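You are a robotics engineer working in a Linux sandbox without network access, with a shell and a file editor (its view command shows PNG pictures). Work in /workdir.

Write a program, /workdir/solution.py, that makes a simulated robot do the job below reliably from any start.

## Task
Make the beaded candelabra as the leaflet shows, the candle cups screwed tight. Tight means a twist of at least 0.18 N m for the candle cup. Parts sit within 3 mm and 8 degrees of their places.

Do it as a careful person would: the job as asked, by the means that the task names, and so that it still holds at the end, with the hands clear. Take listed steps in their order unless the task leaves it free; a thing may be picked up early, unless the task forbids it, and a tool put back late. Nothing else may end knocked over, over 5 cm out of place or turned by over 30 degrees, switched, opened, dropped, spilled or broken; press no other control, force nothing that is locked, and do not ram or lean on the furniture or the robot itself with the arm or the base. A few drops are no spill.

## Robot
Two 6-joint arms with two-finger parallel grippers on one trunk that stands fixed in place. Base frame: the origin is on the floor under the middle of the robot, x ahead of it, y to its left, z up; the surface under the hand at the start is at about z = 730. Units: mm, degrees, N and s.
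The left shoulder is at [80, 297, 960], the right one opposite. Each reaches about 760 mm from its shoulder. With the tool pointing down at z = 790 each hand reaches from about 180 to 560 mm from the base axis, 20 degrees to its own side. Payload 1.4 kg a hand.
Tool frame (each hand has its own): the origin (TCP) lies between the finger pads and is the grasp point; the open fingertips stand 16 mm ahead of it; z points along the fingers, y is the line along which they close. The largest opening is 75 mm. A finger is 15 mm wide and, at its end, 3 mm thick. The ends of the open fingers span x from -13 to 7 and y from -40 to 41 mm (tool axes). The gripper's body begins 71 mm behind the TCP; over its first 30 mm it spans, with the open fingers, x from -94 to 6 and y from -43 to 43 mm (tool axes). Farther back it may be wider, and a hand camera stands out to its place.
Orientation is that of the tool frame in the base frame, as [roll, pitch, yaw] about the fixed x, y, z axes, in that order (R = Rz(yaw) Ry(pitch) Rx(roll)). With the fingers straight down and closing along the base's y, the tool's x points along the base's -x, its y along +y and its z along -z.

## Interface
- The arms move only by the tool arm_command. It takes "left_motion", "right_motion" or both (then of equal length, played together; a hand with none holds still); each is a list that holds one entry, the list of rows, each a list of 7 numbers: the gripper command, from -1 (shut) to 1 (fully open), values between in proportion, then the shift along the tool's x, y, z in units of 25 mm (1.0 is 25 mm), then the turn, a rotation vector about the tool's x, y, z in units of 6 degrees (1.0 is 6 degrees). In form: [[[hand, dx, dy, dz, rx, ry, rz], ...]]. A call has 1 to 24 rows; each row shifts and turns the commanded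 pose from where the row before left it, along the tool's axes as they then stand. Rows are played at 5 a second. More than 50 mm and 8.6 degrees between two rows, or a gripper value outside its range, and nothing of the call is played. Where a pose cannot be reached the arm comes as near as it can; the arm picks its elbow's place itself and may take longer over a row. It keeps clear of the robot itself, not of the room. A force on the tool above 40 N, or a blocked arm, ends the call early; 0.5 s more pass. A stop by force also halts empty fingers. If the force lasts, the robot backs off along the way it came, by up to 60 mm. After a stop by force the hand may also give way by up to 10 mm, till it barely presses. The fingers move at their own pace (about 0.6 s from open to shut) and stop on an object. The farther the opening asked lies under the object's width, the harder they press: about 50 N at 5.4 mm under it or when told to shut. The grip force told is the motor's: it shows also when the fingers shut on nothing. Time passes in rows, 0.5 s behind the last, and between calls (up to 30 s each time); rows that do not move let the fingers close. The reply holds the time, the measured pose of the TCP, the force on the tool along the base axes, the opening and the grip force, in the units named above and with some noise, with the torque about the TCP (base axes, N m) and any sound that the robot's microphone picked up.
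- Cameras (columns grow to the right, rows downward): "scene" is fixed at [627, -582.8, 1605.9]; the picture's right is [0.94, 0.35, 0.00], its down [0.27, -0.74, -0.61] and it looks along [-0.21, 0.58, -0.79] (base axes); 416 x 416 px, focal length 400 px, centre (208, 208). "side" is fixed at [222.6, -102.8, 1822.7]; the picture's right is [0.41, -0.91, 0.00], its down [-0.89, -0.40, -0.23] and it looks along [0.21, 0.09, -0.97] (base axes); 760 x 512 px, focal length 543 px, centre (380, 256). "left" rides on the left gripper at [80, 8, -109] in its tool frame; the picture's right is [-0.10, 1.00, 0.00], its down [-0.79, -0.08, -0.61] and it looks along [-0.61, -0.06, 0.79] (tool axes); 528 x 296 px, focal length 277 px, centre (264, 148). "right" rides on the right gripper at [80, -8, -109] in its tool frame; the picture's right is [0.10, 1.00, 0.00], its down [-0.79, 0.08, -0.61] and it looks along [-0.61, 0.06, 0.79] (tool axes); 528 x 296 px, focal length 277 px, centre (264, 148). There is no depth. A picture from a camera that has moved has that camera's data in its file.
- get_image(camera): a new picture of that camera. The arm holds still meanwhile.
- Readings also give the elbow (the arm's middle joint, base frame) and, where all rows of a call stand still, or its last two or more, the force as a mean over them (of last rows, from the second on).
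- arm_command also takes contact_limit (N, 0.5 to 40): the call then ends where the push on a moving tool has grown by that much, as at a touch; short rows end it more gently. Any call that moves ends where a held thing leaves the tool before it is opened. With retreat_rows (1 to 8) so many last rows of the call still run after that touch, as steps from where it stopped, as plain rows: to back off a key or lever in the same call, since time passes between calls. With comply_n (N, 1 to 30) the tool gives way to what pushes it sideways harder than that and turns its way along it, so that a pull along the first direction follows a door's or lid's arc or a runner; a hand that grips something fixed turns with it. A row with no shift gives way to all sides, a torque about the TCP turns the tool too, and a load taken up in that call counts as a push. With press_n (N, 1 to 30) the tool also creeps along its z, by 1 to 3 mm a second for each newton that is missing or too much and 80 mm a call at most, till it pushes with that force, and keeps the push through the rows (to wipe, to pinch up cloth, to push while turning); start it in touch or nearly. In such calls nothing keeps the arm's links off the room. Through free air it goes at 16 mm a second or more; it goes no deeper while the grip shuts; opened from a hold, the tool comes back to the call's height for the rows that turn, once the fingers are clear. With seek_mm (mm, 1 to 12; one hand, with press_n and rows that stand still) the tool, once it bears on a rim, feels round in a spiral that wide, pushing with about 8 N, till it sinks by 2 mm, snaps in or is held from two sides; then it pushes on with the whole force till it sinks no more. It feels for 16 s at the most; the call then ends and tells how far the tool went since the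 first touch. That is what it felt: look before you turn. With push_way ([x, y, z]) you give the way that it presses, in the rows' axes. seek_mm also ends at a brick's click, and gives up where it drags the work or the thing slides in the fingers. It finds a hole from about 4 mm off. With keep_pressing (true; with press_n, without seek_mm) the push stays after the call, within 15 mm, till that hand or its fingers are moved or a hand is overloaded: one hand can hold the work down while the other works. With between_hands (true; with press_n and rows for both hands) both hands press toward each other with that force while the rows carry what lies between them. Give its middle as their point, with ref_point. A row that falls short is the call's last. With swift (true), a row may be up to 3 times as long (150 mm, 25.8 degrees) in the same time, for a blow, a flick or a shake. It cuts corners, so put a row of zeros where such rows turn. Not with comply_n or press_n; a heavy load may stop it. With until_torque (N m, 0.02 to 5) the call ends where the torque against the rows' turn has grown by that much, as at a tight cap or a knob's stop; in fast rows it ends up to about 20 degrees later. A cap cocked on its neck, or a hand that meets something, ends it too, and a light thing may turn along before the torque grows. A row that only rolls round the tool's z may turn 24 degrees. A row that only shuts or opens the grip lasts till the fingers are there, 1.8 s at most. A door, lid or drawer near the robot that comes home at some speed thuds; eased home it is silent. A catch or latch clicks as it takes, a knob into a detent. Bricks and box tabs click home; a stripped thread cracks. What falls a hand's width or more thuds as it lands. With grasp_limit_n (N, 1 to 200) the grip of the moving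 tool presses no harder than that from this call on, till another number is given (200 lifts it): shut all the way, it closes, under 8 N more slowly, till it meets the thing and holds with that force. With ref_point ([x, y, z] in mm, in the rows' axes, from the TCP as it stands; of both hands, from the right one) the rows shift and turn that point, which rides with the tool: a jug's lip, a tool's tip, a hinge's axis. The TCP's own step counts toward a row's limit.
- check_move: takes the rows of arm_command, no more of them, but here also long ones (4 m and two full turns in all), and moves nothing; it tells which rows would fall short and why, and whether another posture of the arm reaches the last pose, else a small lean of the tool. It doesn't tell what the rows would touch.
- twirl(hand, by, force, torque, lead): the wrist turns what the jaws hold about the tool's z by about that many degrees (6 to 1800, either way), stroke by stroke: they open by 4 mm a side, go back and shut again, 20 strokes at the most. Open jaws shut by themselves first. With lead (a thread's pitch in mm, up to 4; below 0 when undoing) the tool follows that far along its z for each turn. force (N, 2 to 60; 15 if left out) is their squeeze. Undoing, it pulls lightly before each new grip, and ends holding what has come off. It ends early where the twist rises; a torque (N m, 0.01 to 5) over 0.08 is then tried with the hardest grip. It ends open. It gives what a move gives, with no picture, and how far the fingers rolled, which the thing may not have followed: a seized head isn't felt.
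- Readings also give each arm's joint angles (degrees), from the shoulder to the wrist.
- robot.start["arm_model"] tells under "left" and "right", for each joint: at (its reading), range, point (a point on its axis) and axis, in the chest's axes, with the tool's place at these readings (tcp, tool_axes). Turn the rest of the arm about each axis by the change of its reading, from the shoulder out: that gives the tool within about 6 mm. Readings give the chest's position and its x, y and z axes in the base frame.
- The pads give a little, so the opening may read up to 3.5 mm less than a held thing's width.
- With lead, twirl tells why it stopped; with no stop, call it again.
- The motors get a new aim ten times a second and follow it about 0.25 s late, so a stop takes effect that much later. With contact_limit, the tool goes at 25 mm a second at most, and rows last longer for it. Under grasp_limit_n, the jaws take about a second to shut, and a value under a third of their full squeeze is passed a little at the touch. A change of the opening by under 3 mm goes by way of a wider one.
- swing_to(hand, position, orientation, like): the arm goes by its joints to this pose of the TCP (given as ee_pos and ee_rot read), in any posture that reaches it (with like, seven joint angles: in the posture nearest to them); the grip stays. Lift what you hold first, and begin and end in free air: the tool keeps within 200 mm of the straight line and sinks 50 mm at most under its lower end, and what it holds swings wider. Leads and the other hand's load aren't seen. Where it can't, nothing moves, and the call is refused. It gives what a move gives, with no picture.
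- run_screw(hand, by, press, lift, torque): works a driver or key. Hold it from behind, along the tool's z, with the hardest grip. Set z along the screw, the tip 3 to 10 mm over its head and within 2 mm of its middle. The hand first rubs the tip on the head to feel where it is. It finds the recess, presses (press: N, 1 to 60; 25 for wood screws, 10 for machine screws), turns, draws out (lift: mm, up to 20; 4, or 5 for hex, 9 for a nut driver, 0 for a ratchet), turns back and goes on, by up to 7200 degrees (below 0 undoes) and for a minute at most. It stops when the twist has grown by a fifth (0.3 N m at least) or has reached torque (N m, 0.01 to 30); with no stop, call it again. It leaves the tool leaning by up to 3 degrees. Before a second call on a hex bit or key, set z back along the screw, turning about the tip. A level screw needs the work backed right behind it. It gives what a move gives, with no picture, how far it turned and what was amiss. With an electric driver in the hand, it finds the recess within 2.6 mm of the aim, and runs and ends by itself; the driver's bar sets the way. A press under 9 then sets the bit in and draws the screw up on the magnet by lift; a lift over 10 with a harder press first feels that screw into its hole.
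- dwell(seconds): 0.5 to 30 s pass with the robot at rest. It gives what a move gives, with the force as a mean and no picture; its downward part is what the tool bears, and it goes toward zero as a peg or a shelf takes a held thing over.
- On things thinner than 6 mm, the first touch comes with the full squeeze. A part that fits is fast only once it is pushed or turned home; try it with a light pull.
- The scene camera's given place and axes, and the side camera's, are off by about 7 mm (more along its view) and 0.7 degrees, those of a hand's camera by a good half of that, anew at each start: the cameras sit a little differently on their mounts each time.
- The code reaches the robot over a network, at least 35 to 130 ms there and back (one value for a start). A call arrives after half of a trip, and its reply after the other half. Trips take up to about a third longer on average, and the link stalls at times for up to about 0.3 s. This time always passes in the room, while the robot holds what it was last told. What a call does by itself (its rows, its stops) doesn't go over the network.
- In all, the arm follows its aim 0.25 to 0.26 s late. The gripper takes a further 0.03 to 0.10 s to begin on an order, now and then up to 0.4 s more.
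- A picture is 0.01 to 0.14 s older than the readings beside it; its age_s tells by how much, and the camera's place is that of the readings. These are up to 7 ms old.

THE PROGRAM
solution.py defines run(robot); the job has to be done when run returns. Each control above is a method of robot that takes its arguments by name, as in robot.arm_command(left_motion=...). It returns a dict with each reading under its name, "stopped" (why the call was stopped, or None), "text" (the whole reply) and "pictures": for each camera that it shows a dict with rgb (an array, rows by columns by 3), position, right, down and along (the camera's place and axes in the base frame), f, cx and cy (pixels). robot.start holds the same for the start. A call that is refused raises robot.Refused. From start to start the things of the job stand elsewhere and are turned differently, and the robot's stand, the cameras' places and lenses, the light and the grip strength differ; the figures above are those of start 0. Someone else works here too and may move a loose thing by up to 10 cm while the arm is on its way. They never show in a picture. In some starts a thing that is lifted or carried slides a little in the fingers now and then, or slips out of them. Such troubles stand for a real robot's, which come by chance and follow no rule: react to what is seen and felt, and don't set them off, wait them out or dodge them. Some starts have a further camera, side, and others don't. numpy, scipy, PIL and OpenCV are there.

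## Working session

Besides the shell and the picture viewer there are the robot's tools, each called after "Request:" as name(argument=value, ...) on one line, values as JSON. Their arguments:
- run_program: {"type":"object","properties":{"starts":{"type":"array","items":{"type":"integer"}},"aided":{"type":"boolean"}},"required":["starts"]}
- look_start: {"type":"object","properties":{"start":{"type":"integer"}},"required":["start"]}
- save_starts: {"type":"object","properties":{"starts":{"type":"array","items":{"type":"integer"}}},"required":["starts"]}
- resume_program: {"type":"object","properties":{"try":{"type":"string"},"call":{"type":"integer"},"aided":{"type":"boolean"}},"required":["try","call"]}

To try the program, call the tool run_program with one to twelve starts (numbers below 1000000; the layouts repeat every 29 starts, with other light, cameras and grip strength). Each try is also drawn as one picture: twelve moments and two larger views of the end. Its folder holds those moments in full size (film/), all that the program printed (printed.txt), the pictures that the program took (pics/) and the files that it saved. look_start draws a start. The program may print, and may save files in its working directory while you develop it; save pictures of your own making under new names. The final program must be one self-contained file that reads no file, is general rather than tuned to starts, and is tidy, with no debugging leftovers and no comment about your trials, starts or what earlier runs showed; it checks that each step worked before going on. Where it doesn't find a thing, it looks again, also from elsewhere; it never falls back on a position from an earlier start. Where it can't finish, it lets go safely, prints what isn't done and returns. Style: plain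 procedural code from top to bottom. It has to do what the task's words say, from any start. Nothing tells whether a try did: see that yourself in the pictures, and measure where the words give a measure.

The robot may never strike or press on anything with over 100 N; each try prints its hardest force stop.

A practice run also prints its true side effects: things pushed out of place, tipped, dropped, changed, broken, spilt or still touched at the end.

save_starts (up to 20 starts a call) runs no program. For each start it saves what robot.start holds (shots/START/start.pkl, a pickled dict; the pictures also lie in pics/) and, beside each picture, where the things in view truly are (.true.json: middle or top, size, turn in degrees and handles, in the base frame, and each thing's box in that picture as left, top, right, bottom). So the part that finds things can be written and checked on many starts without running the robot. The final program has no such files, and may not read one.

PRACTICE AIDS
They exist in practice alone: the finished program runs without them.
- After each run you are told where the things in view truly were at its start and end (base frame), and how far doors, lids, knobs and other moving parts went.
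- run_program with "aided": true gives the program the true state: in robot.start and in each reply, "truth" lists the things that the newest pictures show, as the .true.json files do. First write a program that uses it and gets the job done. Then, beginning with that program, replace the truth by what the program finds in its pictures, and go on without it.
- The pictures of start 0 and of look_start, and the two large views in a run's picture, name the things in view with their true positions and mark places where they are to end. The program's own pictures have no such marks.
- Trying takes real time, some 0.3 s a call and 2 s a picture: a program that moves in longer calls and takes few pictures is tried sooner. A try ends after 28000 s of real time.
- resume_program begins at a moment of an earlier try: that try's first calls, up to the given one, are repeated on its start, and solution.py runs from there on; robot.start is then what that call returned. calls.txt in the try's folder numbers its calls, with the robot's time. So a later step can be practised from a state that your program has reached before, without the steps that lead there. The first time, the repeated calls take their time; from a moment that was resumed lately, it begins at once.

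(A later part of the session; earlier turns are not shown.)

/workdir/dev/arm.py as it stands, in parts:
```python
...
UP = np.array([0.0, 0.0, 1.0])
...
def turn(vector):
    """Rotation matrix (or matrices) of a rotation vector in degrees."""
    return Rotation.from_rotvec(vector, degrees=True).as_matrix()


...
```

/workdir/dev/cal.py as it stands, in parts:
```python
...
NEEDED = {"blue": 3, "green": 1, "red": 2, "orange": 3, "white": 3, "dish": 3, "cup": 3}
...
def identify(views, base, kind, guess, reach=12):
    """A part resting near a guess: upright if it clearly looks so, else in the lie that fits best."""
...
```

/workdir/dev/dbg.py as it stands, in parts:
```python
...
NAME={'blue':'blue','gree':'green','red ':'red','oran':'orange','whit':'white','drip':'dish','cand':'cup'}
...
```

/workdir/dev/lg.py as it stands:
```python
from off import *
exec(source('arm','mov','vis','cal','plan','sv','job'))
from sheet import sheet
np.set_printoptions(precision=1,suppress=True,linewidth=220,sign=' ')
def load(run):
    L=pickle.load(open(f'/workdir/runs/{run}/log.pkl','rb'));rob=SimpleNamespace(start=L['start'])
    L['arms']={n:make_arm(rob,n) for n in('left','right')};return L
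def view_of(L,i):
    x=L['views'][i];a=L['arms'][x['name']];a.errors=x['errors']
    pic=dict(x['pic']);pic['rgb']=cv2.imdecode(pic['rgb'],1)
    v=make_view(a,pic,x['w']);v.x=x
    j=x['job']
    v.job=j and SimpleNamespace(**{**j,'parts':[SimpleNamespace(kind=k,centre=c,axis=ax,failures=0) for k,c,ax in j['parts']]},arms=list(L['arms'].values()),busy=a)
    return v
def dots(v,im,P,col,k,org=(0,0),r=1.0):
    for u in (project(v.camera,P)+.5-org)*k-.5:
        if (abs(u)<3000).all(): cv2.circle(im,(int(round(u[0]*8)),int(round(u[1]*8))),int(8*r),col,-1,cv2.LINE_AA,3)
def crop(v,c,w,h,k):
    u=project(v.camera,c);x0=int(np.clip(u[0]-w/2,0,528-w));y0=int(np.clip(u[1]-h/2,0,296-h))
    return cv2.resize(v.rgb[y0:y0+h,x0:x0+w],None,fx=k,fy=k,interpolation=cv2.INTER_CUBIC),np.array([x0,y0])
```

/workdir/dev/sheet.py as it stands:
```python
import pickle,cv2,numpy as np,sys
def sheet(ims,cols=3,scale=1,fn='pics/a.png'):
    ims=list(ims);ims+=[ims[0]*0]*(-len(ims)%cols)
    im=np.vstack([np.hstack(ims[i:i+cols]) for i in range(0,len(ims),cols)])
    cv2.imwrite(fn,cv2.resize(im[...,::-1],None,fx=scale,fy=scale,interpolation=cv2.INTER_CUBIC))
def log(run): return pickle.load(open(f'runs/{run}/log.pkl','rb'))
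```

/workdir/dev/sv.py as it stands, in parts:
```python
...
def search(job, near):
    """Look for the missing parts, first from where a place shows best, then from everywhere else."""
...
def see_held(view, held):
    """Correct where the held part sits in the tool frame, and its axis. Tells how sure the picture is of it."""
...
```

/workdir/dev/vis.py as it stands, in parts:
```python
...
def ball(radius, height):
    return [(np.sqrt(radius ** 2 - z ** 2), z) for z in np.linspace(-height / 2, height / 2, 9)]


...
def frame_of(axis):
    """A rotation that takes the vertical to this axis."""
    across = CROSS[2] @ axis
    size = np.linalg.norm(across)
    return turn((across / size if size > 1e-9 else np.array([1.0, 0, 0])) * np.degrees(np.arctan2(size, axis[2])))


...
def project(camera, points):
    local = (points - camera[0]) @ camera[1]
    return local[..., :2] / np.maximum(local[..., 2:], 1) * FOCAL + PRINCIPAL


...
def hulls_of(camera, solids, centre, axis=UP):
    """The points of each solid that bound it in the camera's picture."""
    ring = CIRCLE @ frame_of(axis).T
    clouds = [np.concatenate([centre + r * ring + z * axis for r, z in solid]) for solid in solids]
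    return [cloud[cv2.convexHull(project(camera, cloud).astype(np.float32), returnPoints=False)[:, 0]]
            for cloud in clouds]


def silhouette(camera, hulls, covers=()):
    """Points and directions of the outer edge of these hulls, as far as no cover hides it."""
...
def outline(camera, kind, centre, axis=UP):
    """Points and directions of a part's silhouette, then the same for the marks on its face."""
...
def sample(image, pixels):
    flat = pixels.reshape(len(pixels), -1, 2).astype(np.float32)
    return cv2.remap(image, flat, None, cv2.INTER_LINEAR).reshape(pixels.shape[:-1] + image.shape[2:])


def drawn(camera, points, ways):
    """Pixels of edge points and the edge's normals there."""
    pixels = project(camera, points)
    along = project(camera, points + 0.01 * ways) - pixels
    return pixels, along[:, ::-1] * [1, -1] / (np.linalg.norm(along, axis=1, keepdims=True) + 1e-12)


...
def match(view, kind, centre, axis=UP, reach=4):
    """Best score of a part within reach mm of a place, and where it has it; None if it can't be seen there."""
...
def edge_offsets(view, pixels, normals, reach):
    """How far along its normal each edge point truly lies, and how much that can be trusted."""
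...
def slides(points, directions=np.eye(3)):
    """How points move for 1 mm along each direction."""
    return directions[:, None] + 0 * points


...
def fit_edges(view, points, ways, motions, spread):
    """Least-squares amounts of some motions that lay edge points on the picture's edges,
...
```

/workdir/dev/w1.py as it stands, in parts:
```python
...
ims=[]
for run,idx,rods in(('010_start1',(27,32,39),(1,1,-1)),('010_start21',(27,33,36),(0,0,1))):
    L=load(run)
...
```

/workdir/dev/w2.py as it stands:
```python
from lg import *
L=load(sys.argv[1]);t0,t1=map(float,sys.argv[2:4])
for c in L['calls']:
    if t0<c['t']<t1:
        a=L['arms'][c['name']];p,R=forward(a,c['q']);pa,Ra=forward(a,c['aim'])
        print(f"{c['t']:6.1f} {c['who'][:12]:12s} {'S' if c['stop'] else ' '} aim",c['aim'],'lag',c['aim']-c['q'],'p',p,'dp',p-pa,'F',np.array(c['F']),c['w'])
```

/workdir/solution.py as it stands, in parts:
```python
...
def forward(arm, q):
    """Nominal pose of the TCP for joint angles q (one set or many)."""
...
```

View /workdir/pics/a.png

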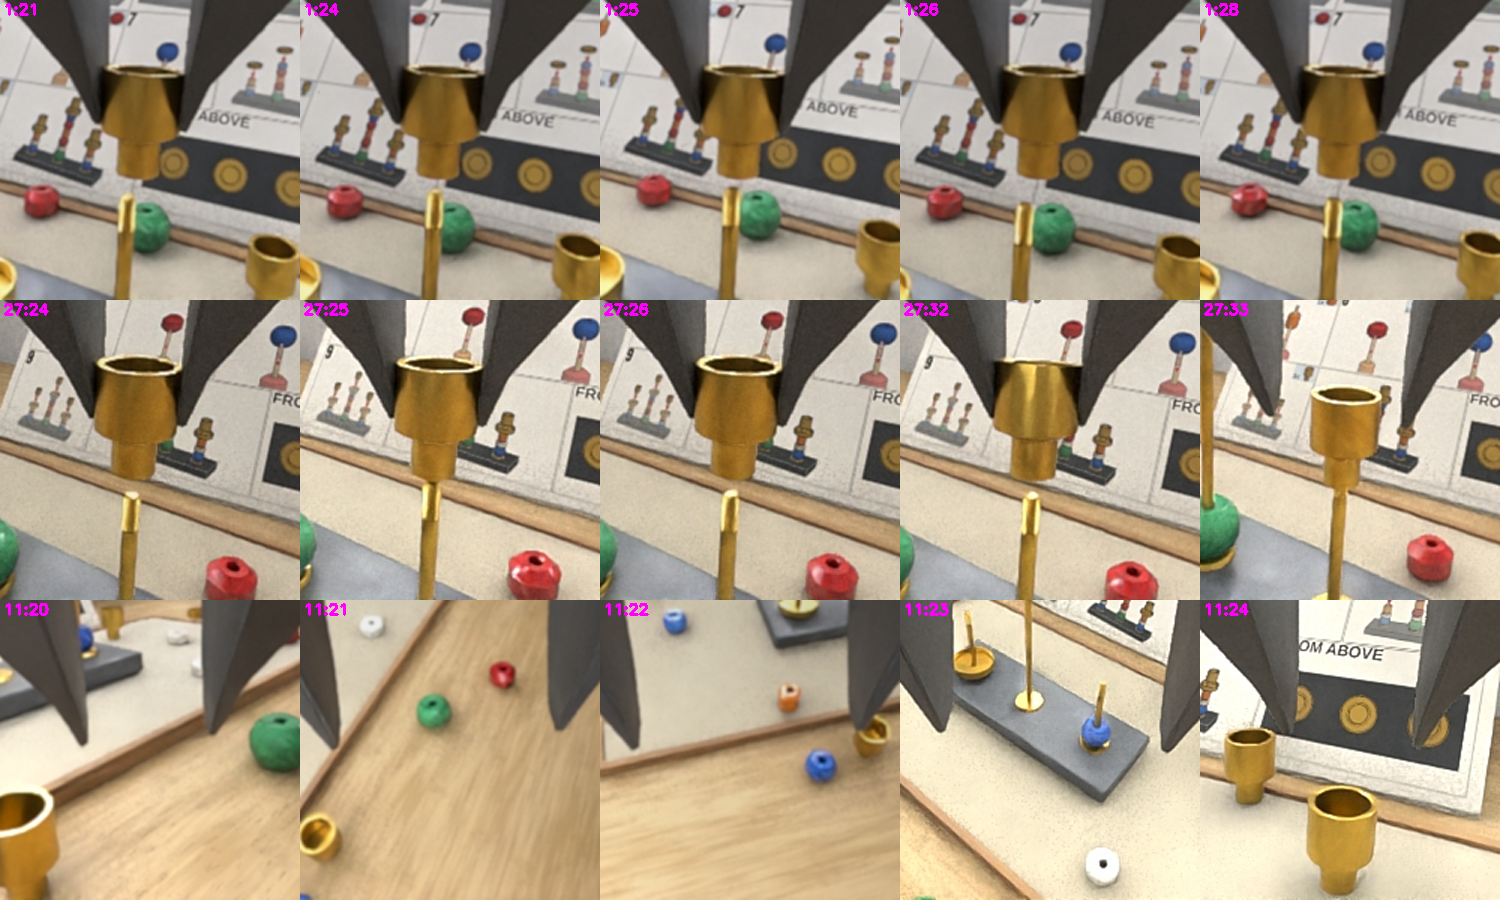

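```bash
cd /workdir; cat > dev/w5.py <<'EOF'
from lg import *
import glob,collections,re
C=collections.Counter()
for run in sorted(glob.glob('runs/01[01]*')):
    for c in load(run[5:])['calls']:
        if c['stop']: C[re.sub(r'[0-9.]+|left|right','#',c['stop'])]+=1
for k,v in C.items(): print(v,k)
for run in('011_start18','011_start27'):
  L=load(run)
  for c in L['calls']:
    a=L['arms'][c['name']];p,R=forward(a,c['q']);pa,Ra=forward(a,c['aim'])
    if c['stop'] or c['who'].startswith(('experi','travel')): print(f"{c['t']:.0f}{c['name'][0]}{'S' if c['stop'] else ''}",str(np.round(p-pa).astype(int)).replace('  ',' '),end='; ')
  print()
EOF
python3 dev/w5.py; grep -h TEXT runs/01[01]*/out.txt | cut -c12-250 | sed -E 's/[0-9.]+/#/g' | sort | uniq -c | head; grep -l swing_to runs/*/solution.py
```

```text
120 stopped in row # (# hand): the force on the tool changed by as much as was asked; the commanded pose now lies on the row's line, as far along as the tool got
6 stopped in row # (# hand): the torque grew by the amount asked; the commanded pose is now the measured one
6r [-1 0 1]; 13r [ 1 -1 -1]; 14r [ 0 -1 1]; 21rS [-3 -3 3]; 22r [-3 -3 0]; 27rS [-4 -3 3]; 28r [-3 -3 0]; 36r [-3 -3 1]; 42rS [ 3 0 5]; 44r [ 3 0 1]; 50rS [ 3 0 5]; 51r [ 3 0 2]; 57rS [ 2 -1 5]; 58r [ 2 0 2]; 65r [ 2 0 1]; 72rS [ 8 4 7]; 73r [ 7 3 4]; 80rS [ 2 1 6]; 81r [ 2 1 4]; 86rS [ 3 1 7]; 87r [ 3 1 4]; 102r [ 6 0 -2]; 104l [ 0 -1 0]; 106l [-1 -1 -1]; 108l [-1 -1 2]; 110l [-1 1 0]; 114l [-2 0 1]; 121l [-1 1 -1]; 122l [-1 1 -1]; 129lS [-3 2 1]; 130l [-3 2 -1]; 136l [-3 2 -1]; 143l [-3 1 0]; 150l [-2 1 0]; 156lS [-5 2 2]; 158l [-3 2 -1]; 164l [-4 2 0]; 171l [-4 2 -1]; 184l [-4 3 -1]; 186l [-6 1 0]; 193l [-3 2 2]; 195l [-4 2 2]; 201l [-4 2 0]; 208l [-3 2 2]; 214l [-4 2 4]; 221lS [ 4 -2 8]; 222l [ 2 -1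 5]; 230l [ 1 -1 5]; 236l [ 1 -1 6]; 243l [ 3 -2 8]; 249lS [ 9 -5 12]; 250l [ 7 -4 8]; 380lS [ 0 0 0]; 387lS [ 0 0 0]; 
7l [-1 1 1]; 14l [ 0 -1 0]; 16l [ 0 2 -1]; 17l [ 0 1 -1]; 24l [-1 0 -1]; 31lS [ 7 -3 6]; 32l [ 5 -2 2]; 39lS [ 0 0 5]; 40l [ 0 0 3]; 46lS [ 1 1 6]; 47l [ 1 0 5]; 55l [ 1 0 4]; 63l [ 1 -1 4]; 70lS [-3 2 6]; 72l [-3 3 3]; 83l [-4 4 2]; 85l [-2 2 2]; 92l [-5 3 -1]; 94l [-6 5 3]; 95l [-5 5 4]; 103l [-3 3 4]; 110l [-4 4 4]; 118l [-4 3 5]; 125l [-4 4 4]; 132l [-4 3 5]; 140lS [ 1 -1 12]; 140l [ 0 -1 9]; 148lS [-4 2 10]; 149l [-4 3 8]; 163l [-4 4 6]; 167l [-7 2 -4]; 169r [-2 -3 -3]; 176r [-2 -4 -4]; 178r [-2 -3 -3]; 185r [-2 -2 -5]; 192rS [ 4 -1 3]; 193r [ 2 -1 -1]; 200rS [-2 -3 3]; 202r [-2 -3 2]; 208r [-1 -2 2]; 216r [-2 -3 1]; 223rS [ 5 0 8]; 224r [ 5 -2 5]; 232r [ 3 -1 5]; 239r [ 4 -1 4]; 245rS [ 6 -1 8]; 246r [ 4 -1 5]; 254rS [ 11  2 10]; 255r [ 10  1  6]; 261rS [ 5 0 8]; 262r [ 5 0 4]; 
      1  TEXT ['heard: thud']
```

```bash
cd /workdir; cat > dev/w5.py <<'EOF'
from lg import *
import glob,re
E={k:[] for k in('mine','inf','row','meas')}
for run in sorted(glob.glob('runs/011*')):
    L=load(run[5:]);C=L['calls']
    P=lambda c,k:forward(L['arms'][c['name']],c[k])[0]
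    for i,c in enumerate(C[:-3]):
        if c['stop'] and 'line' in c['stop'] and c['who'].startswith('trial') and not C[i-1]['stop'] and c['k']['contact_limit']==10:
            j=max(k for k in range(i) if C[k]['who'].startswith('steer'))
            if any(x['stop'] for x in C[j:i]) or not C[i+2]['who'].startswith('steer'): continue
            before=np.mean([P(C[k],'q')-P(C[k],'aim') for k in(j,j-1)],0)
            after=np.mean([P(C[k],'q')-P(C[k],'aim') for k in(i+2,i+3)],0)
            true=P(c,'aim')+after-before       # the true command in my coordinates
            a,b,m=P(C[i-1],'aim'),P(c,'goal'),P(c,'q')-before;d=b-a;s=(m-a)@d/(d@d)
            n=int(np.linalg.norm(d)/3)+1;row=int(re.search(r'row (\d+)',c['stop'])[1])
            E['mine'].append(true-P(c,'aim'));E['inf'].append(true-a-s*d);E['row'].append(true-a-np.clip(s,(row-1)/n,row/n)*d);E['meas'].append(true-m)
for k,v in E.items(): print(k,len(v),np.mean(v,0),np.sqrt(np.mean(np.square(v),0)))
EOF
python3 dev/w5.py; grep TEXT runs/011*/out.txt
```

```text
mine 106 [ 0.7 -0.   1. ] [ 3.7  2.   2.7]
inf 106 [ 0.4 -0.1  0.7] [ 3.2  1.9  2.7]
row 106 [ 0.2  0.1  4.9] [ 2.   1.3  5.5]
meas 106 [-0.8  0.2 -2. ] [ 2.   1.3  2.5]
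runs/011_start11/out.txt: 280.8 #284 TEXT ['heard: thud']
```

```bash
cd /workdir; f(){ sed -E 's/^ *([0-9.]+) #[0-9]+/\1/; s/\[ +/[/g; s/ +/ /g' | cut -c1-${1:-170}; }; echo -- 3; grep -E "PLAN|look|take|held|PUT" runs/011_start3/out.txt | head -15 | f; echo -- 11; grep -E "PLAN|look|take|held|PUT|SEARCH|TEXT|sink" runs/011_start11/out.txt | tail -22 | f | sed -n '1,8p;17,22p'; echo -- 15;  grep -E "PLAN|look|take|PUT|SEARCH" runs/011_start15/out.txt | f; echo -- 16; grep -E "PLAN|look|take|held|PUT" runs/011_start16/out.txt | head -12 | f; echo -- 31; grep -E "PLAN|look|take|held|PUT" runs/011_start31/out.txt | head -9 | f; echo -- 36; tail -22 runs/011_start36/out.txt | head -14| f
```

```text
-- 3
3.3 PLAN white (-1,) right [704.1 -278.3 736.1] h2 t38 lift 0 cost -1.8 onto 29
6.7 look v0 1.04 moved [-0.9 0.1 -0.1] axis [0. 0. 1.] err [1.2 -1.2 0.1] tilt 0
12.0 take [1.8 0. 13.1] w 24.4
16.6 held v1 0.54 [7.2 2.1 16.5] lean [32.5 1.7] err [-2.6 1.7 -7.2] tilt 0
16.6 PUT (array([312.3, -50.7, 759.9]), 45, array([0.7, 0.3, 0.6]))
24.6 PLAN green (1,) left [436.7 -136.9 752. ] h-49 t38 lift 0 cost 2.4 onto -21
33.6 look v2 1.02 moved [-0.2 1.3 0.3] axis [0. 0. 1.] err [0.5 0.3 0.4] tilt 0
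38.7 take [2.9 0. 6.9] w 32.2
44.8 held v3 0.96 [2.1 0. 5.9] lean [-0.1 -0.2] err [-0.3 -1.1 -0.2] tilt 0
51.9 held v4 0.91 [2.5 -0.1 5.6] lean [0.1 -0.6] err [-1. -1.3 0.2] tilt 1
57.6 held v5 0.93 [2.7 -0. 5.3] lean [0.3 -0.7] err [-1.6 -0.9 0.7] tilt 1
64.0 held v6 0.91 [2.9 0. 5. ] lean [0.4 -0.9] err [-1.5 -1.5 1. ] tilt 1
69.7 held v7 0.92 [3. -0.1 4.8] lean [0.4 -1. ] err [-1.9 -0.8 0.8] tilt 1
76.8 held v8 0.91 [3.8 0. 3.6] lean [1.6 -12.9] err [-3.2 -0.9 1.9] tilt 1
76.8 PUT (array([450.2, -100.3, 758.8]), -46, array([-0.1, -0.1, 1. ]))
-- 11
164.2 look v20 None
172.5 SEARCHED [341.3 66.3 747.7] {} [('cup', array([360.3, 114.7, 747.8]), array([0., 0., 1.]), 0.94)]
172.5 take None
172.5 PLAN cup (0,) right [605.1 -132.9 756.8] h17 t38 lift 0 cost 0.5 onto 36
176.0 look v24 1.04 moved [0.1 1. -0.7] axis [0. 0. 1.] err [-2.7 1.1 -0.9] tilt 0
181.5 take [6.5 -0. 11.3] w 26.4
185.6 held v25 0.97 [6.3 -0.1 11.7] lean [0.4 1.5] err [-0.8 0.5 -1.2] tilt 1
193.8 held v26 1.04 [6. 0.1 12. ] lean [0. 1.4] err [-1.6 0.9 -0.1] tilt 1
262.0 held v35 1.01 [5.9 0.1 13. ] lean [-0.2 0.7] err [0.2 2. -1.5] tilt 3
268.2 held v36 0.98 [5.9 0.3 13. ] lean [0. 1.] err [0.2 1.5 -2.3] tilt 3
275.4 PUT (array([446.5, -3. , 770.5]), 38, array([-0., -0., 1.]))
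279.6 stop sink<put_down stopped in row 3 (right hand): the force on the tool changed by as much as was asked; the comma p [542.9 43.6 899. ] F [-0.2, -1.2, 3.1] w 25.9
279.6 sink 14 True foot-tip [31.1 -10.2 -21.2] F [-0.2, -1.2, 3.1]
280.8 TEXT ['heard: thud']
-- 15
2.8 PLAN white (0,) left [345.3 -202.1 736.1] h-60 t32 lift 0 cost 1.0 onto -23
9.4 look v0 1.02 moved [-1.6 -0.3 0. ] axis [0. 0. 1.] err [-0.3 1.6 0.2] tilt 0
15.0 take [2.9 -0. 12. ] w 24.0
92.9 PLAN green (-1,) right [590.6 -220.6 746.3] h89 t32 lift 0 cost 4.4 onto 34
99.8 look v11 0.98 moved [1.6 -0.9 -0. ] axis [-1. 0.3 0. ] err [2.3 -0.5 0.2] tilt 19
99.8 take None
99.8 PLAN green (-1,) None
99.8 PLAN cup (1,) left [631.9 244.6 756.8] h-6 t32 lift 0 cost -1.4 onto -15
106.9 look v12 1.11 moved [0. -1.5 0.2] axis [0. 0. 1.] 
112.7 take [4.7 0. 10. ] w 26.0
-- 16
2.6 PLAN red (1,) left [458.9 156. 748.7] h-20 t32 lift 0 cost -0.6 onto -21
5.5 look v0 0.94 moved [-4.2 1. 0.4] axis [0. 0. 1.] err [-4.3 0. 0.2] tilt 0
10.8 take [2. 0. 8.3] w 25.5
14.3 held v1 0.94 [2.1 0.3 8.5] lean [-0.4 -0.4] err [-4.5 -1.5 1.3] tilt 0
20.9 held v2 0.95 [1.9 0.1 8.5] lean [-0.2 -0.3] err [-4.2 -1.5 1.6] tilt 0
28.4 held v3 0.96 [1.9 0.3 8.6] lean [-0.6 -0.4] err [-4.4 -0.4 2.1] tilt 0
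36.6 held v4 0.96 [1.9 0.3 8.7] lean [-1.7 -0.2] err [-4. 0.1 2. ] tilt 1
45.0 held v5 0.95 [1.8 0.3 8.8] lean [-1.2 -0.7] err [-3.5 -0.3 1.4] tilt 0
51.7 held v6 0.95 [1.8 0.3 8.8] lean [-1.2 -0.8] err [-4. -1.3 2.2] tilt 0
59.0 held v7 0.96 [1.8 0.3 8.9] lean [-1.3 -1.2] err [-3.3 0.4 2.1] tilt 0
67.3 held v8 0.97 [1.9 0.3 8.8] lean [-2.4 -0.8] err [-3.8 -0.9 1.9] tilt 2
75.6 held v9 0.89 [1.8 0.4 8.8] lean [-2.4 -1. ] err [-3.3 0.5 1.6] tilt 2
-- 31
4.1 PLAN red (-1,) right [546. -207. 748.9] h11 t32 lift 0 cost -1.1 onto 20
6.9 look v0 0.98 moved [-4.4 0.1 0.2] axis [0. 0. 1.] err [-4.4 0.2 0.1] tilt 0
12.1 take [3.2 -0. 8.8] w 26.2
15.3 held v1 0.85 [2.5 -0. 8.3] lean [0. 0.2] err [-3.1 -0.6 0.4] tilt 0
21.7 held v2 0.83 [2.5 0.1 8.2] lean [0.1 0.5] err [-3.3 1.3 0.7] tilt 1
28.9 held v3 0.76 [3.2 -0.2 7.5] lean [21.5 17.5] err [-3.6 -0.3 1.1] tilt 1
28.9 PUT (array([307.5, -2.7, 748.7]), 50, array([-0. , 0.2, 1. ]))
38.0 PLAN dish (1,) right [435.2 103.1 743.9] h35 t32 lift 0 cost -0.4 onto 34
41.2 look v4 1.05 moved [-0.1 -0.4 -0.9] axis [0. 0. 1.] err [-0.9 -0.3 -1. ] tilt 0
-- 36
90.7 held v11 1.04 [2.4 -0.1 11.7] lean [-0.3 0.1] err [-2.4 -3.5 -1.1] tilt 1
90.7 rod 0.32 [-3.2 -3.3 -0.4] hl [-0.1 -4.6 -0.4]
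92.3 Traceback (most recent call last):
 File "solution.py", line 1480, in run
 try: experiment(Spy(robot))
 ~~~~~~~~~~^^^^^^^^^^^^
 File "solution.py", line 1522, in experiment
 r=trial(job,arm,held,rod,heading,mode)
 File "solution.py", line 1499, in trial
 poses=[forward(arm,joints_for(arm,origin+H@x,R)) for x in path[1:]]
 ~~~~~~~^^^^^^^^^^^^^^^^^^^^^^^^^^^^^^^^^^
 File "solution.py", line 45, in forward
 q = np.moveaxis(q, -1, 0)
```

```bash
cd /workdir; cat > dev/w6.py <<'EOF'
from lg import *
ims=[]
def show(v,kind,c,ax,label):
    im,o=crop(v,c,76,76,4)
    for (P,W),col in zip(outline(v.camera,kind,c,ax),((255,0,255),(0,255,255))): dots(v,im,P,col,4,o,1.2)
    im=im[::-1,::-1].copy();cv2.putText(im,label,(3,14),0,.5,(255,0,255),2);ims.append(im)
for run,i,kind in(('011_start16',0,'red'),('011_start31',0,'red'),('010_start1',31,'white'),('011_start15',11,'green'),('011_start11',24,'cup')):
    v=view_of(load(run),i);part=min((p for p in v.job.parts if p.kind==kind),key=lambda p:np.linalg.norm(p.centre-v.tool[0]))
    s=identify([v],v.job.base,kind,part.centre);show(v,kind,s.centre,s.axis,run[9:])
for run,i in(('011_start3',1),('011_start3',8),('011_start31',3),('011_start31',2),('011_start36',11)):
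    v=view_of(load(run),i);h=v.job.held;see_held(v,h);p,R=v.tool;show(v,h.kind,p+R@h.centre,R@h.axis,run[9:])
sheet(ims,5,1)
EOF
python3 dev/w6.py; tail -8 runs/011_start11/out.txt | cut -c1-220; python3 dev/w2.py 011_start11 274 281
```

```text
 267.2 #273 TRIAL cup t38 rod 0 down False [-2.  -0.1  2.2] [-1.6  0.2  0.7] [-0.6 -0.6  0.4] [ 0.  -0.4  0.2] [ 5.7 -2.9  0.1] Fz [ 7.2  7.   8.2]
 268.2 #275  held v36 0.98 [  5.9   0.3  13. ] lean [ 0.  1.] err [ 0.2  1.5 -2.3] tilt 3
 268.2 #275  rod 0.56 [-1.3  1.4 -1.2] hl [-0.2  1.8 -1.2]
 274.2 #279 TRIAL cup t38 rod 0 wig False [-0.3  0.2  1.5] [ 2.4  1.1 -0.4] [ 5.  -0.9 -0.8] Fz [ 3.9]
 275.4 #280 PUT (array([446.5,  -3. , 770.5]), 38, array([-0., -0.,  1.]))
 279.6 #283   stop sink<put_down stopped in row 3 (right hand): the force on the tool changed by as much as was asked; the comma p [ 542.9   43.6  899. ] F [-0.2, -1.2, 3.1] w 25.9
 279.6 #283  sink 14 True foot-tip [ 31.1 -10.2 -21.2] F [-0.2, -1.2, 3.1]
 280.8 #284 TEXT ['heard: thud']
 274.2 trial<experi   aim [36.4 44.1 66.8 31.9 -0.3  1.7] lag [ 0.2  0.8  1.9  2.9  0.7  0.6] p [ 532.3   43.4  926.7] dp [ 18.2   8.2  26.7] F [-6.2 -4.   8.9] 25.7
 275.4 experiment<r   aim [36.4 43.8 64.5 34.5 -0.2  1.7] lag [ 0.2  0.4  0.8  3.5  0.5  0.6] p [ 529.6   41.9  929. ] dp [ 15.4   6.8  16.2] F [-4.5 -3.4 -1.8] 25.7
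 277.0 travel<put_d   aim [ 37.1  31.6 114.1  -7.8   0.1   1.3] lag [ 0.3 -0.5  3.9 21.   0.2 -0.8] p [ 508.4   36.1  890.1] dp [ 70.6  49.3  81.7] F [  2.6   1.3  16.3] 25.9
 278.4 put_down<exp   aim [ 37.1  38.5 110.8 -11.5   0.1   1.3] lag [ 0.8 -0.1  5.  23.4  3.9 -0. ] p [ 539.2   39.6  879.2] dp [  89.6   43.4  100.8] F [ 4.6 -2.2 20.6] 25.9
 279.6 sink<put_dow S aim [ 37.1  38.5 110.8 -11.5   0.1   1.3] lag [ 0.9 -0.2  5.  28.1  4.7 -0.4] p [ 548.1   42.8  896.4] dp [  98.5   46.6  118. ] F [-0.2 -1.2  3.1] 25.9
 280.8 set_grip<let   aim [ 37.1  38.5 110.8 -11.5   0.1   1.3] lag [ 0.8 -0.3  4.9 24.2  4.2 -0.2] p [ 540.7   39.5  880.4] dp [  91.1   43.3  102. ] F [-1.4 -1.   0.6] 41.8
```

View /workdir/pics/a.png

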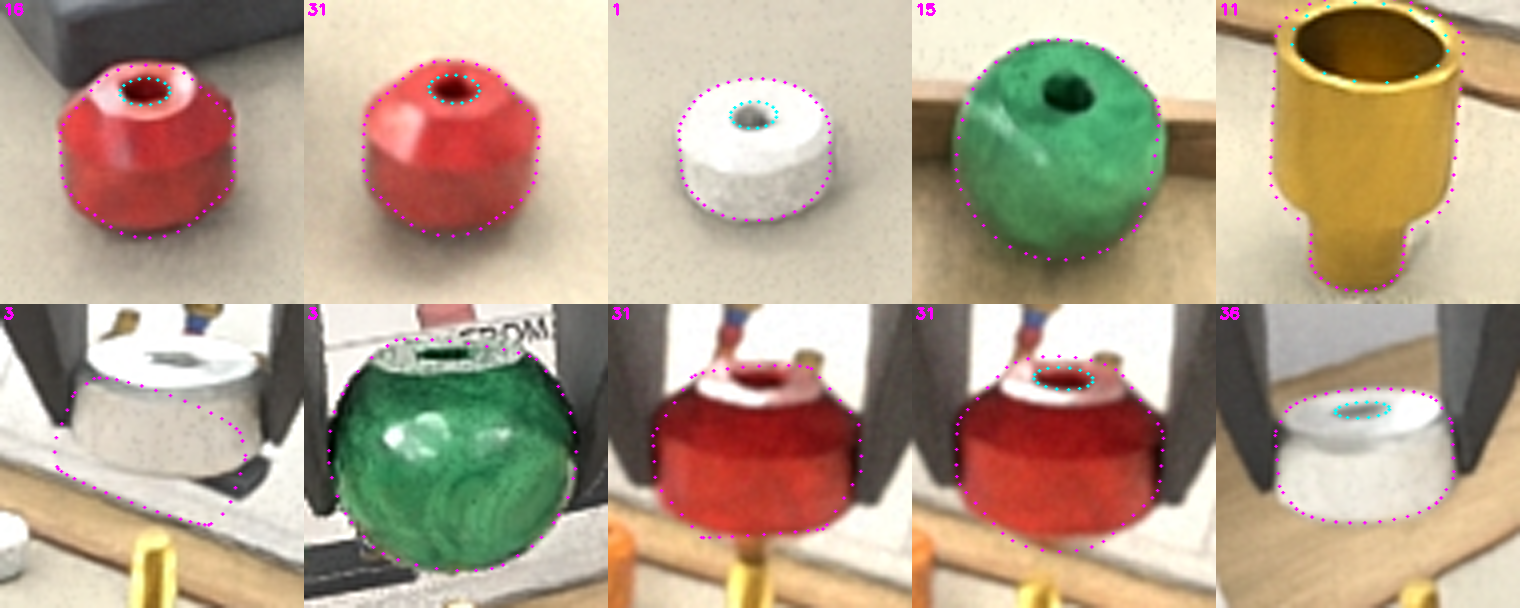

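```bash
cd /workdir; cat > dev/w7.py <<'EOF'
from lg import *
import glob
from multiprocessing import Pool
def one(run):
    L=load(run[5:]);o=[];seen={}
    for i,x in enumerate(L['views']):
        h=x['job'] and x['job']['held']
        if not h or not x['who'].startswith(('trial','thread')): continue
        seen[h.kind]=seen.get(h.kind,0)+1
        if seen[h.kind]>4: continue
        v=view_of(L,i);p,R=v.tool;c=p+R@h.centre;ax=R@h.axis
        f=match(v,h.kind,c,ax,4)
        if not f: continue
        P,W=(np.concatenate(k) for k in zip(*outline(v.camera,h.kind,f[1],ax)))
        ray=(f[1]-v.camera[0]);ray/=np.linalg.norm(ray);D=frame_of(ray).T
        st,info=fit_edges(v,P,W,slides(P,D),[3,3,10]);c2=f[1]+st@D
        T=[t['centre'] for t in x['truth'] or [] if NAME.get(t['name'][:4])==h.kind and np.linalg.norm(t['centre']-c)<15]
        o.append((run[9:],h.kind,f[0],(c2-T[0])@ray if T else np.nan,(c-T[0])@ray if T else np.nan,np.linalg.inv(info)[2,2]**.5,(c2-c)@ray))
    return o
O=sum(Pool(2).map(one,sorted(glob.glob('runs/01[01]*'))),[])
for k in NEEDED:
    print(k)
    for r in sorted({o[0] for o in O if o[1]==k}):
        A=np.array([o[2:] for o in O if o[:2]==(r,k)]);print('  ',r,f'score {A[:,0].min():.2f}','free',A[:,1],'prior',A[:1,2],'sig',A[:1,3],'free-prior',A[:1,4])
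EOF
python3 dev/w7.py
```

```text
blue
   start1 score 1.02 free [-2.7 -2.3 -2.1 -3.5 -3.  -3.9 -3.3] prior [-0.3] sig [ 1.2] free-prior [-2.3]
   start11 score 0.95 free [-1.3 -2.4 -1.  -1. ] prior [ 1.] sig [ 1.1] free-prior [-2.2]
   start21 score 0.91 free [ nan -1.9 -1.2 -0.7] prior [ nan] sig [ 1.1] free-prior [-0.8]
green
   start21 score 1.07 free [ 1.7  0.9  1.7  1.4] prior [-2.7] sig [ 1.1] free-prior [ 4.5]
   start27 score 0.92 free [-3.1 -2.6 -2.7 -3.4] prior [ 0.3] sig [ 1.] free-prior [-3.4]
   start3 score 0.91 free [-3.  -2.8 -3.2 -2.6] prior [ 0.6] sig [ 1.] free-prior [-3.6]
red
   start16 score 0.94 free [-3.2 -1.9 -3.1 -3.7] prior [-3.9] sig [ 1.4] free-prior [ 0.6]
   start21 score 0.83 free [ 0.2] prior [ 1.4] sig [ 1.3] free-prior [-1.2]
   start31 score 0.75 free [-1.4 -4.3 -4.9] prior [-2.8] sig [ 1.7] free-prior [ 1.4]
   start5 score 0.77 free [-2.1 -1.6 -1.4 -1.5] prior [-0.8] sig [ 1.5] free-prior [-1.3]
orange
   start18 score 0.76 free [ 3.   2.3  2.   2.5] prior [ 0.5] sig [ 1.6] free-prior [ 2.5]
   start21 score 0.80 free [ 3.7] prior [ 1.1] sig [ 1.5] free-prior [ 2.6]
   start36 score 0.77 free [ 2.4  3.   3.   2.9] prior [-0.9] sig [ 1.4] free-prior [ 3.3]
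   start6 score 0.79 free [ 1.6  2.8  2.3  1.3] prior [-2.3] sig [ 1.5] free-prior [ 3.9]
white
   start1 score 0.90 free [-1.5 -0.9 -1.  -2.2] prior [-3.] sig [ 1.8] free-prior [ 1.5]
   start15 score 0.57 free [-2.5 -2.3 -2.5 -2.2] prior [-0.9] sig [ 1.7] free-prior [-1.6]
   start18 score 0.70 free [-1.6 -2.2 -2.2 -2.6] prior [ 1.] sig [ 1.9] free-prior [-2.7]
   start27 score 0.51 free [-0.8  0.3 -1.9 -0.8] prior [-3.1] sig [ 1.7] free-prior [ 2.3]
   start3 score 0.52 free [-1.5] prior [ 1.1] sig [ 1.8] free-prior [-2.7]
   start36 score 1.04 free [ 1.2] prior [ 1.2] sig [ 1.7] free-prior [-0.]
   start6 score 0.59 free [-2.1 -1.6 -1.4 -1.6] prior [ 1.6] sig [ 2.] free-prior [-3.7]
dish
   start1 score 0.91 free [ 6.6  0.5 -0.6  6.7  2.4  2.   2. ] prior [-1.] sig [ 1.1] free-prior [ 7.6]
   start11 score 0.83 free [ 8.4  5.   3.7  3. ] prior [-0.4] sig [ 1.] free-prior [ 8.8]
   start16 score 0.97 free [ 6.9  2.9  1.4  1. ] prior [ 0.2] sig [ 1.] free-prior [ 6.6]
   start21 score 0.86 free [ 6.8  3.9  3.1  3.4] prior [ 0.9] sig [ 0.9] free-prior [ 5.9]
   start31 score 0.92 free [ 7.9  4.7  3.2  3.4] prior [ 2.6] sig [ 1.] free-prior [ 5.3]
   start5 score 0.98 free [ 5.9  3.5  2.5  2.6] prior [ 0.6] sig [ 1.1] free-prior [ 5.2]
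cup
   start1 score 0.87 free [ nan  nan  nan  nan] prior [ nan] sig [ 0.9] free-prior [ 3.9]
   start11 score 0.97 free [ 2.   0.6  2.3  1.7] prior [-0.3] sig [ 0.9] free-prior [ 2.3]
   start15 score 1.05 free [ nan  nan  nan  nan] prior [ nan] sig [ 0.8] free-prior [ 1.]
   start16 score 0.99 free [ 5.1  3.1  3.6  3.8] prior [-0.3] sig [ 0.9] free-prior [ 5.4]
   start18 score 0.90 free [ nan  nan  nan  nan] prior [ nan] sig [ 0.8] free-prior [ 0.1]
   start21 score 1.02 free [ nan  nan  nan  nan] prior [ nan] sig [ 0.9] free-prior [ 1.3]
   start27 score 1.00 free [ 1.9  1.4  1.4  0.5] prior [ 1.6] sig [ 0.9] free-prior [ 0.3]
   start3 score 0.84 free [ nan  nan  nan  nan] prior [ nan] sig [ 1.] free-prior [ 1.1]
   start31 score 1.01 free [ nan  nan  nan  nan] prior [ nan] sig [ 0.9] free-prior [ 1.7]
   start5 score 1.00 free [ nan  nan  nan  nan] prior [ nan] sig [ 1.] free-prior [ 1.5]
   start6 score 0.97 free [ 2.9  1.7  2.3  1.9] prior [-0.3] sig [ 0.8] free-prior [ 3.3]
```

```bash
cd /workdir; cat > dev/w8.py <<'EOF'
from lg import *
import glob
from multiprocessing import Pool
def one(run):
    L=load(run[5:]);o=[];seen={}
    for i,x in enumerate(L['views']):
        h=x['job'] and x['job']['held']
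        if not h or not x['who'].startswith(('trial','thread')): continue
        seen[h.kind]=seen.get(h.kind,0)+1
        if seen[h.kind]>2: continue
        v=view_of(L,i);p,R=v.tool;c=p+R@h.centre
        T=[t['centre'] for t in x['truth'] or [] if NAME.get(t['name'][:4])==h.kind and np.linalg.norm(t['centre']-c)<15]
        ray=c-v.camera[0];ray/=np.linalg.norm(ray)
        d=(T[0]-c)@ray if T else 0
        v.x=None;v.arm=None;v.job=None
        o.append((run[9:],h.kind,v,c+d*ray,bool(T)))
    return o
if __name__=='__main__':
    pickle.dump(sum(Pool(2).map(one,sorted(glob.glob('runs/01[01]*'))),[]),open('/tmp/held.pkl','wb'))
EOF
python3 dev/w8.py; cat > dev/w9.py <<'EOF'
from lg import *
H=pickle.load(open('/tmp/held.pkl','rb'));ims=[]
for kind,n,w in(('dish',3,96),('cup',3,96),('orange',1,64),('red',2,64),('white',1,64),('blue',1,64),('green',1,76)):
    for r,k,v,c,t in [h for h in H if h[1]==kind][1::4][:n]:
        c=match(v,k,c,UP,4)[1];P,W=outline(v.camera,k,c)[0];D=frame_of((c-v.camera[0])/np.linalg.norm(c-v.camera[0])).T
        c=c+fit_edges(v,P,W,slides(P,D[:2]),[3,3])[0]@D[:2]
        z=384/w;im,o=crop(v,c,w,w,z);im=im[:384,:384].copy()
        for (P,W),col in zip(outline(v.camera,k,c),((255,0,255),(0,255,255))): dots(v,im,P,col,z,o,1.2)
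        ims.append(im[::-1,::-1])
sheet(ims,4,1)
EOF
python3 dev/w9.py
```

```text
(no output)
```

View /workdir/pics/a.png

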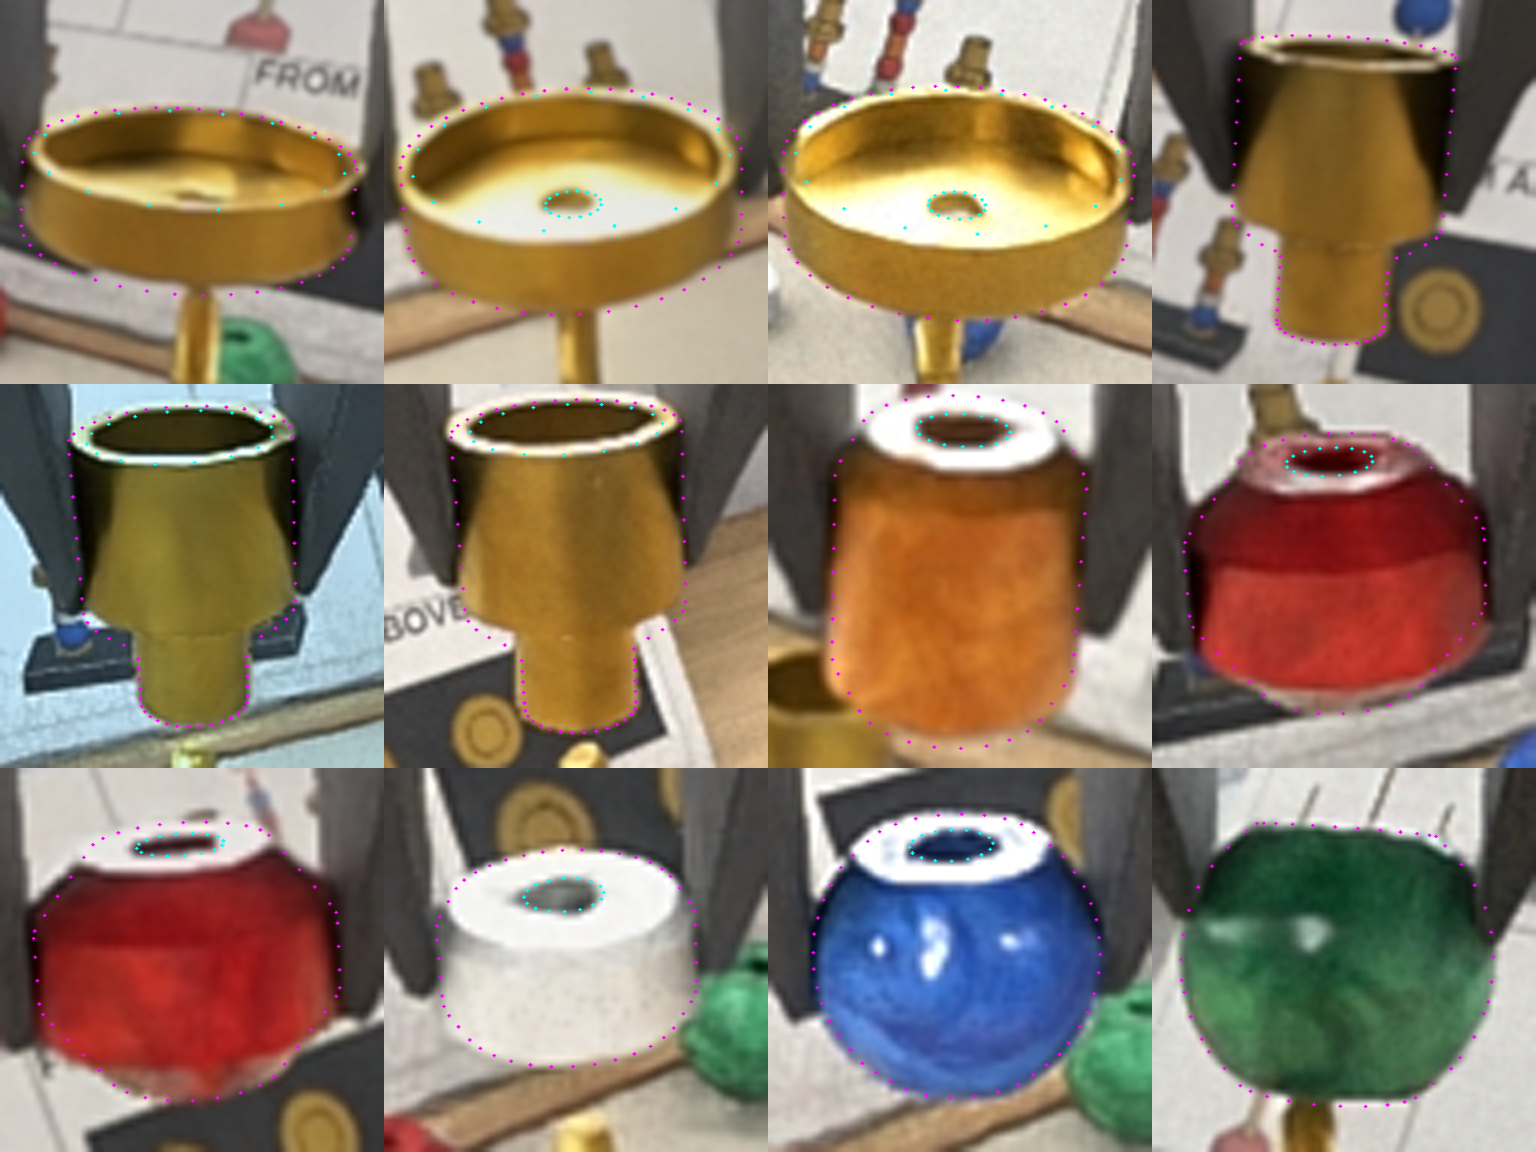

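```bash
cd /workdir; cat > dev/w10.py <<'EOF'
from lg import *
from multiprocessing import Pool
np.set_printoptions(precision=2)
H=pickle.load(open('/tmp/held.pkl','rb'))
sym=lambda p:[[(p[0],-p[1]),(p[2],-p[3]),(p[2],p[3]),(p[0],p[1])]]
M={'blue':(lambda p:[ball(*p)],[13,21]),'green':(lambda p:[ball(*p)],[16,26]),'red':(sym,[7.7,10,13,3.5]),'orange':(sym,[7.5,12,10,8]),'white':(sym,[10.5,6,12,3.5]),
 'dish':(lambda p:[[(p[0],-p[1]),(p[2],p[1])]],[21.5,5,21.5]),'cup':(lambda p:[[(p[0],-p[1]),(p[0],-3)],[(p[2],p[3]),(p[4],p[1])]],[7,18,13.2,-5,13.2])}
def sd(v,solids,c,ax,U):
    o=[]
    for h in hulls_of(v.camera,solids,c,ax):
        F=project(v.camera,h);S=np.roll(F,-1,0)-F;N=S[:,::-1]*[1,-1]/np.linalg.norm(S,axis=1,keepdims=True)
        o.append((U@N.T-(F*N).sum(1)).max(1))
    return np.min(o,0)
def fit(kind):
    f,p0=M[kind];p=np.array(p0,float);X=[h for h in H if h[1]==kind];Z=np.zeros((len(X),5))
    C=[];Ds=[]
    for r,k,v,c,t in X:
        c=match(v,k,c,UP,4)[1];C.append(c);Ds.append(frame_of((c-v.camera[0])/np.linalg.norm(c-v.camera[0])).T)
    for it in range(5):
        A=np.diag(1/np.full(len(p),.7)**2);b=A@(p0-p);keep=[]
        for j,(r,k,v,_,t) in enumerate(X):
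            pose=lambda z:(C[j]+z[:3]@Ds[j],turn([z[3],z[4],0])@UP)
            P,W=silhouette(v.camera,hulls_of(v.camera,f(p),*pose(Z[j])));U,N=drawn(v.camera,P,W);off,tr=edge_offsets(v,U,N,3 if it==0 else 2)
            tr*=sample(v.free,U[:,None])[:,0];U=U+off[:,None]*N;x=np.r_[p,Z[j]];n=len(p)
            g=lambda x:sd(v,f(x[:n]),*pose(x[n:]),U);r0=g(x);J=np.array([(g(x+.05*e)-r0)/.05 for e in np.eye(len(x))]).T
            w=4*tr/(1+(r0/(2 if it==0 else .6))**2);Hh=J.T*w@J;gg=-J.T@(w*r0)
            pr=1/np.array([5,5,.8 if t else 1.5,1.5,1.5])**2;Hz=Hh[n:,n:]+np.diag(pr);gz=gg[n:]-pr*Z[j];K=np.linalg.inv(Hz)
            A+=Hh[:n,:n]-Hh[:n,n:]@K@Hh[n:,:n];b+=gg[:n]-Hh[:n,n:]@K@gz;keep.append((K,gz,Hh[n:,:n]))
        d=np.linalg.solve(A,b);p+=d
        for j,(K,gz,B) in enumerate(keep): Z[j]+=K@(gz-B@d)
    return f'{kind} {len(X)} {p} depth {Z[:,2].mean():.2f} {Z[:,2].std():.2f} lean {Z[:,3:].mean(0)} {Z[:,3:].std(0)}'
for r in Pool(2).map(fit,M): print(r)
EOF
python3 dev/w10.py
```

```text
blue 8 [ 13.37  20.59] depth 0.11 0.53 lean [-0.01  0.07] [ 0.27  0.38]
green 6 [ 16.31  24.94] depth 0.04 0.76 lean [ 0.29 -0.22] [ 0.66  0.62]
red 7 [  7.75   9.77  13.79   4.19] depth -0.01 0.46 lean [ 0.04  0.1 ] [ 0.29  0.4 ]
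orange 7 [  7.18  11.73  10.11   9.32] depth -0.01 0.28 lean [-0.07  0.02] [ 0.45  0.35]
white 12 [ 11.02   5.84  12.47   4.64] depth -0.01 0.26 lean [-0.22  0.05] [ 0.6   0.99]
dish 14 [ 21.82   4.29  20.21] depth 0.02 0.48 lean [-0.13 -0.83] [ 0.47  0.39]
cup 22 [ 7.24 17.81 13.15 -2.79 11.44] depth -0.32 0.99 lean [ 0.03 -0.1 ] [ 0.62  0.73]
```

```bash
cd /workdir; python3 - <<'EOF'
s=open('dev/w10.py').read()
a=s.index("M={");b=s.index("def sd")
s=s[:a]+'''M={'blue':(lambda p:[ball(p[0],21)],[13]),'green':(lambda p:[ball(p[0],26)],[16]),'red':(lambda p:sym([p[0],10,p[1],p[2]]),[7.7,13,3.5]),'orange':(lambda p:sym([p[0],12,p[1],p[2]]),[7.5,10,9]),'white':(lambda p:sym([p[0],6,p[1],p[2]]),[10.5,12,4.5]),
 'dish':(lambda p:[[(p[0],-p[1]),(p[0],p[1])]],[21.5,4.7]),'cup':(lambda p:[[(p[0],-p[1]),(p[0],-3)],[(p[2],p[3]),(p[2],p[1])]],[7,18,13,-4])}
'''+s[b:]
open('dev/w10.py','w').write(s)
EOF
python3 dev/w10.py
```

```text
blue 8 [ 13.36] depth 0.16 0.55 lean [ 0.06  0.26] [ 0.28  0.23]
green 6 [ 16.32] depth 0.23 0.88 lean [-0.1   0.69] [ 0.68  0.98]
red 7 [  7.45  13.75   4.26] depth 0.01 0.45 lean [ 0.06  0.19] [ 0.21  0.34]
orange 7 [  6.86  10.11   9.39] depth 0.00 0.20 lean [-0.05  0.12] [ 0.54  0.17]
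white 12 [ 10.78  12.42   4.74] depth 0.00 0.26 lean [-0.15  0.23] [ 0.68  0.97]
dish 14 [ 21.75   3.66] depth 0.00 0.46 lean [-0.03 -1.51] [ 0.67  0.46]
cup 22 [ 7.24 17.52 13.03 -2.52] depth -0.33 0.98 lean [ 0.1  -0.46] [ 0.68  0.66]
```

```bash
cd /workdir; python3 - <<'EOF'
import re,glob
for f in sorted(glob.glob('runs/011*/out.txt')):
    o=[]
    for l in open(f):
        if 'TRIAL cup' in l:
            w=l.split();T=re.findall(r'\[([^]]*)\]',l.split('Fz')[0]);T=[[float(x) for x in t.split()] for t in T]
            o.append(f"{w[7]}{'+' if w[8]=='True' else '-'}({T[-1][0]:.0f},{T[-1][1]:.0f},{T[-1][2]:.0f})")
            if w[8]=='True': break
    print(f[9:-8],*o)
EOF
grep -m3 -B1 -A3 "look v20" runs/011_start11/out.txt | cut -c1-150; python3 - <<'EOF'
import sys;sys.path.insert(0,'/workdir/dev')
from lg import *
L=load('011_start11')
for x in L['views'][::3]: print(round(x['t']),[(t['centre']) for t in x['truth'] if 'cup' in t['name']],end=';')
EOF
```

```text
start1 pull-(4,-0,1) push-(-0,0,-0) down-(-1,0,-1) wig+(-2,0,-6)
start11 pull-(4,-1,0) push+(2,1,-5)
start15 wig-(3,-0,-1) pull+(-1,-0,-9)
start16 down+(-2,0,-8)
start18 push+(-1,-0,-7)
start21 pull-(3,1,-1) push-(4,-0,-2) down+(-0,0,-8)
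start27 wig+(0,0,-8)
start3 wig+(2,-0,-6)
start31 down-(0,-0,-0) wig+(1,1,-7)
start36
start5 down+(-2,0,-5)
start6 push+(-3,1,-8)
 160.7 #159 PLAN cup (0,) left [ 341.3   66.3  747.7] h-40 t32 lift 0 cost 0.5 onto -28
 164.2 #162  look v20 None
 172.5 #169 SEARCHED [ 341.3   66.3  747.7] {} [('cup', array([ 360.3,  114.7,  747.8]), array([ 0.,  0.,  1.]), 0.94)]
 172.5 #169  take None
 172.5 #169 PLAN cup (0,) right [ 605.1 -132.9  756.8] h17 t38 lift 0 cost 0.5 onto 36
7 [[608.0, -133.0, 757.0]];33 [[608.0, -133.0, 757.0]];56 [[608.0, -133.0, 757.0]];83 [[608.0, -133.0, 757.0]];106 [[608.0, -133.0, 757.0]];128 [[608.0, -133.0, 757.0]];149 [[608.0, -133.0, 757.0]];166 [[608.0, -133.0, 757.0]];176 [[608.0, -133.0, 757.0]];202 [[528.0, 44.0, 918.0]];224 [[530.0, 46.0, 921.0]];245 [[529.0, 43.0, 918.0]];268 [[527.0, 44.0, 915.0]];
```

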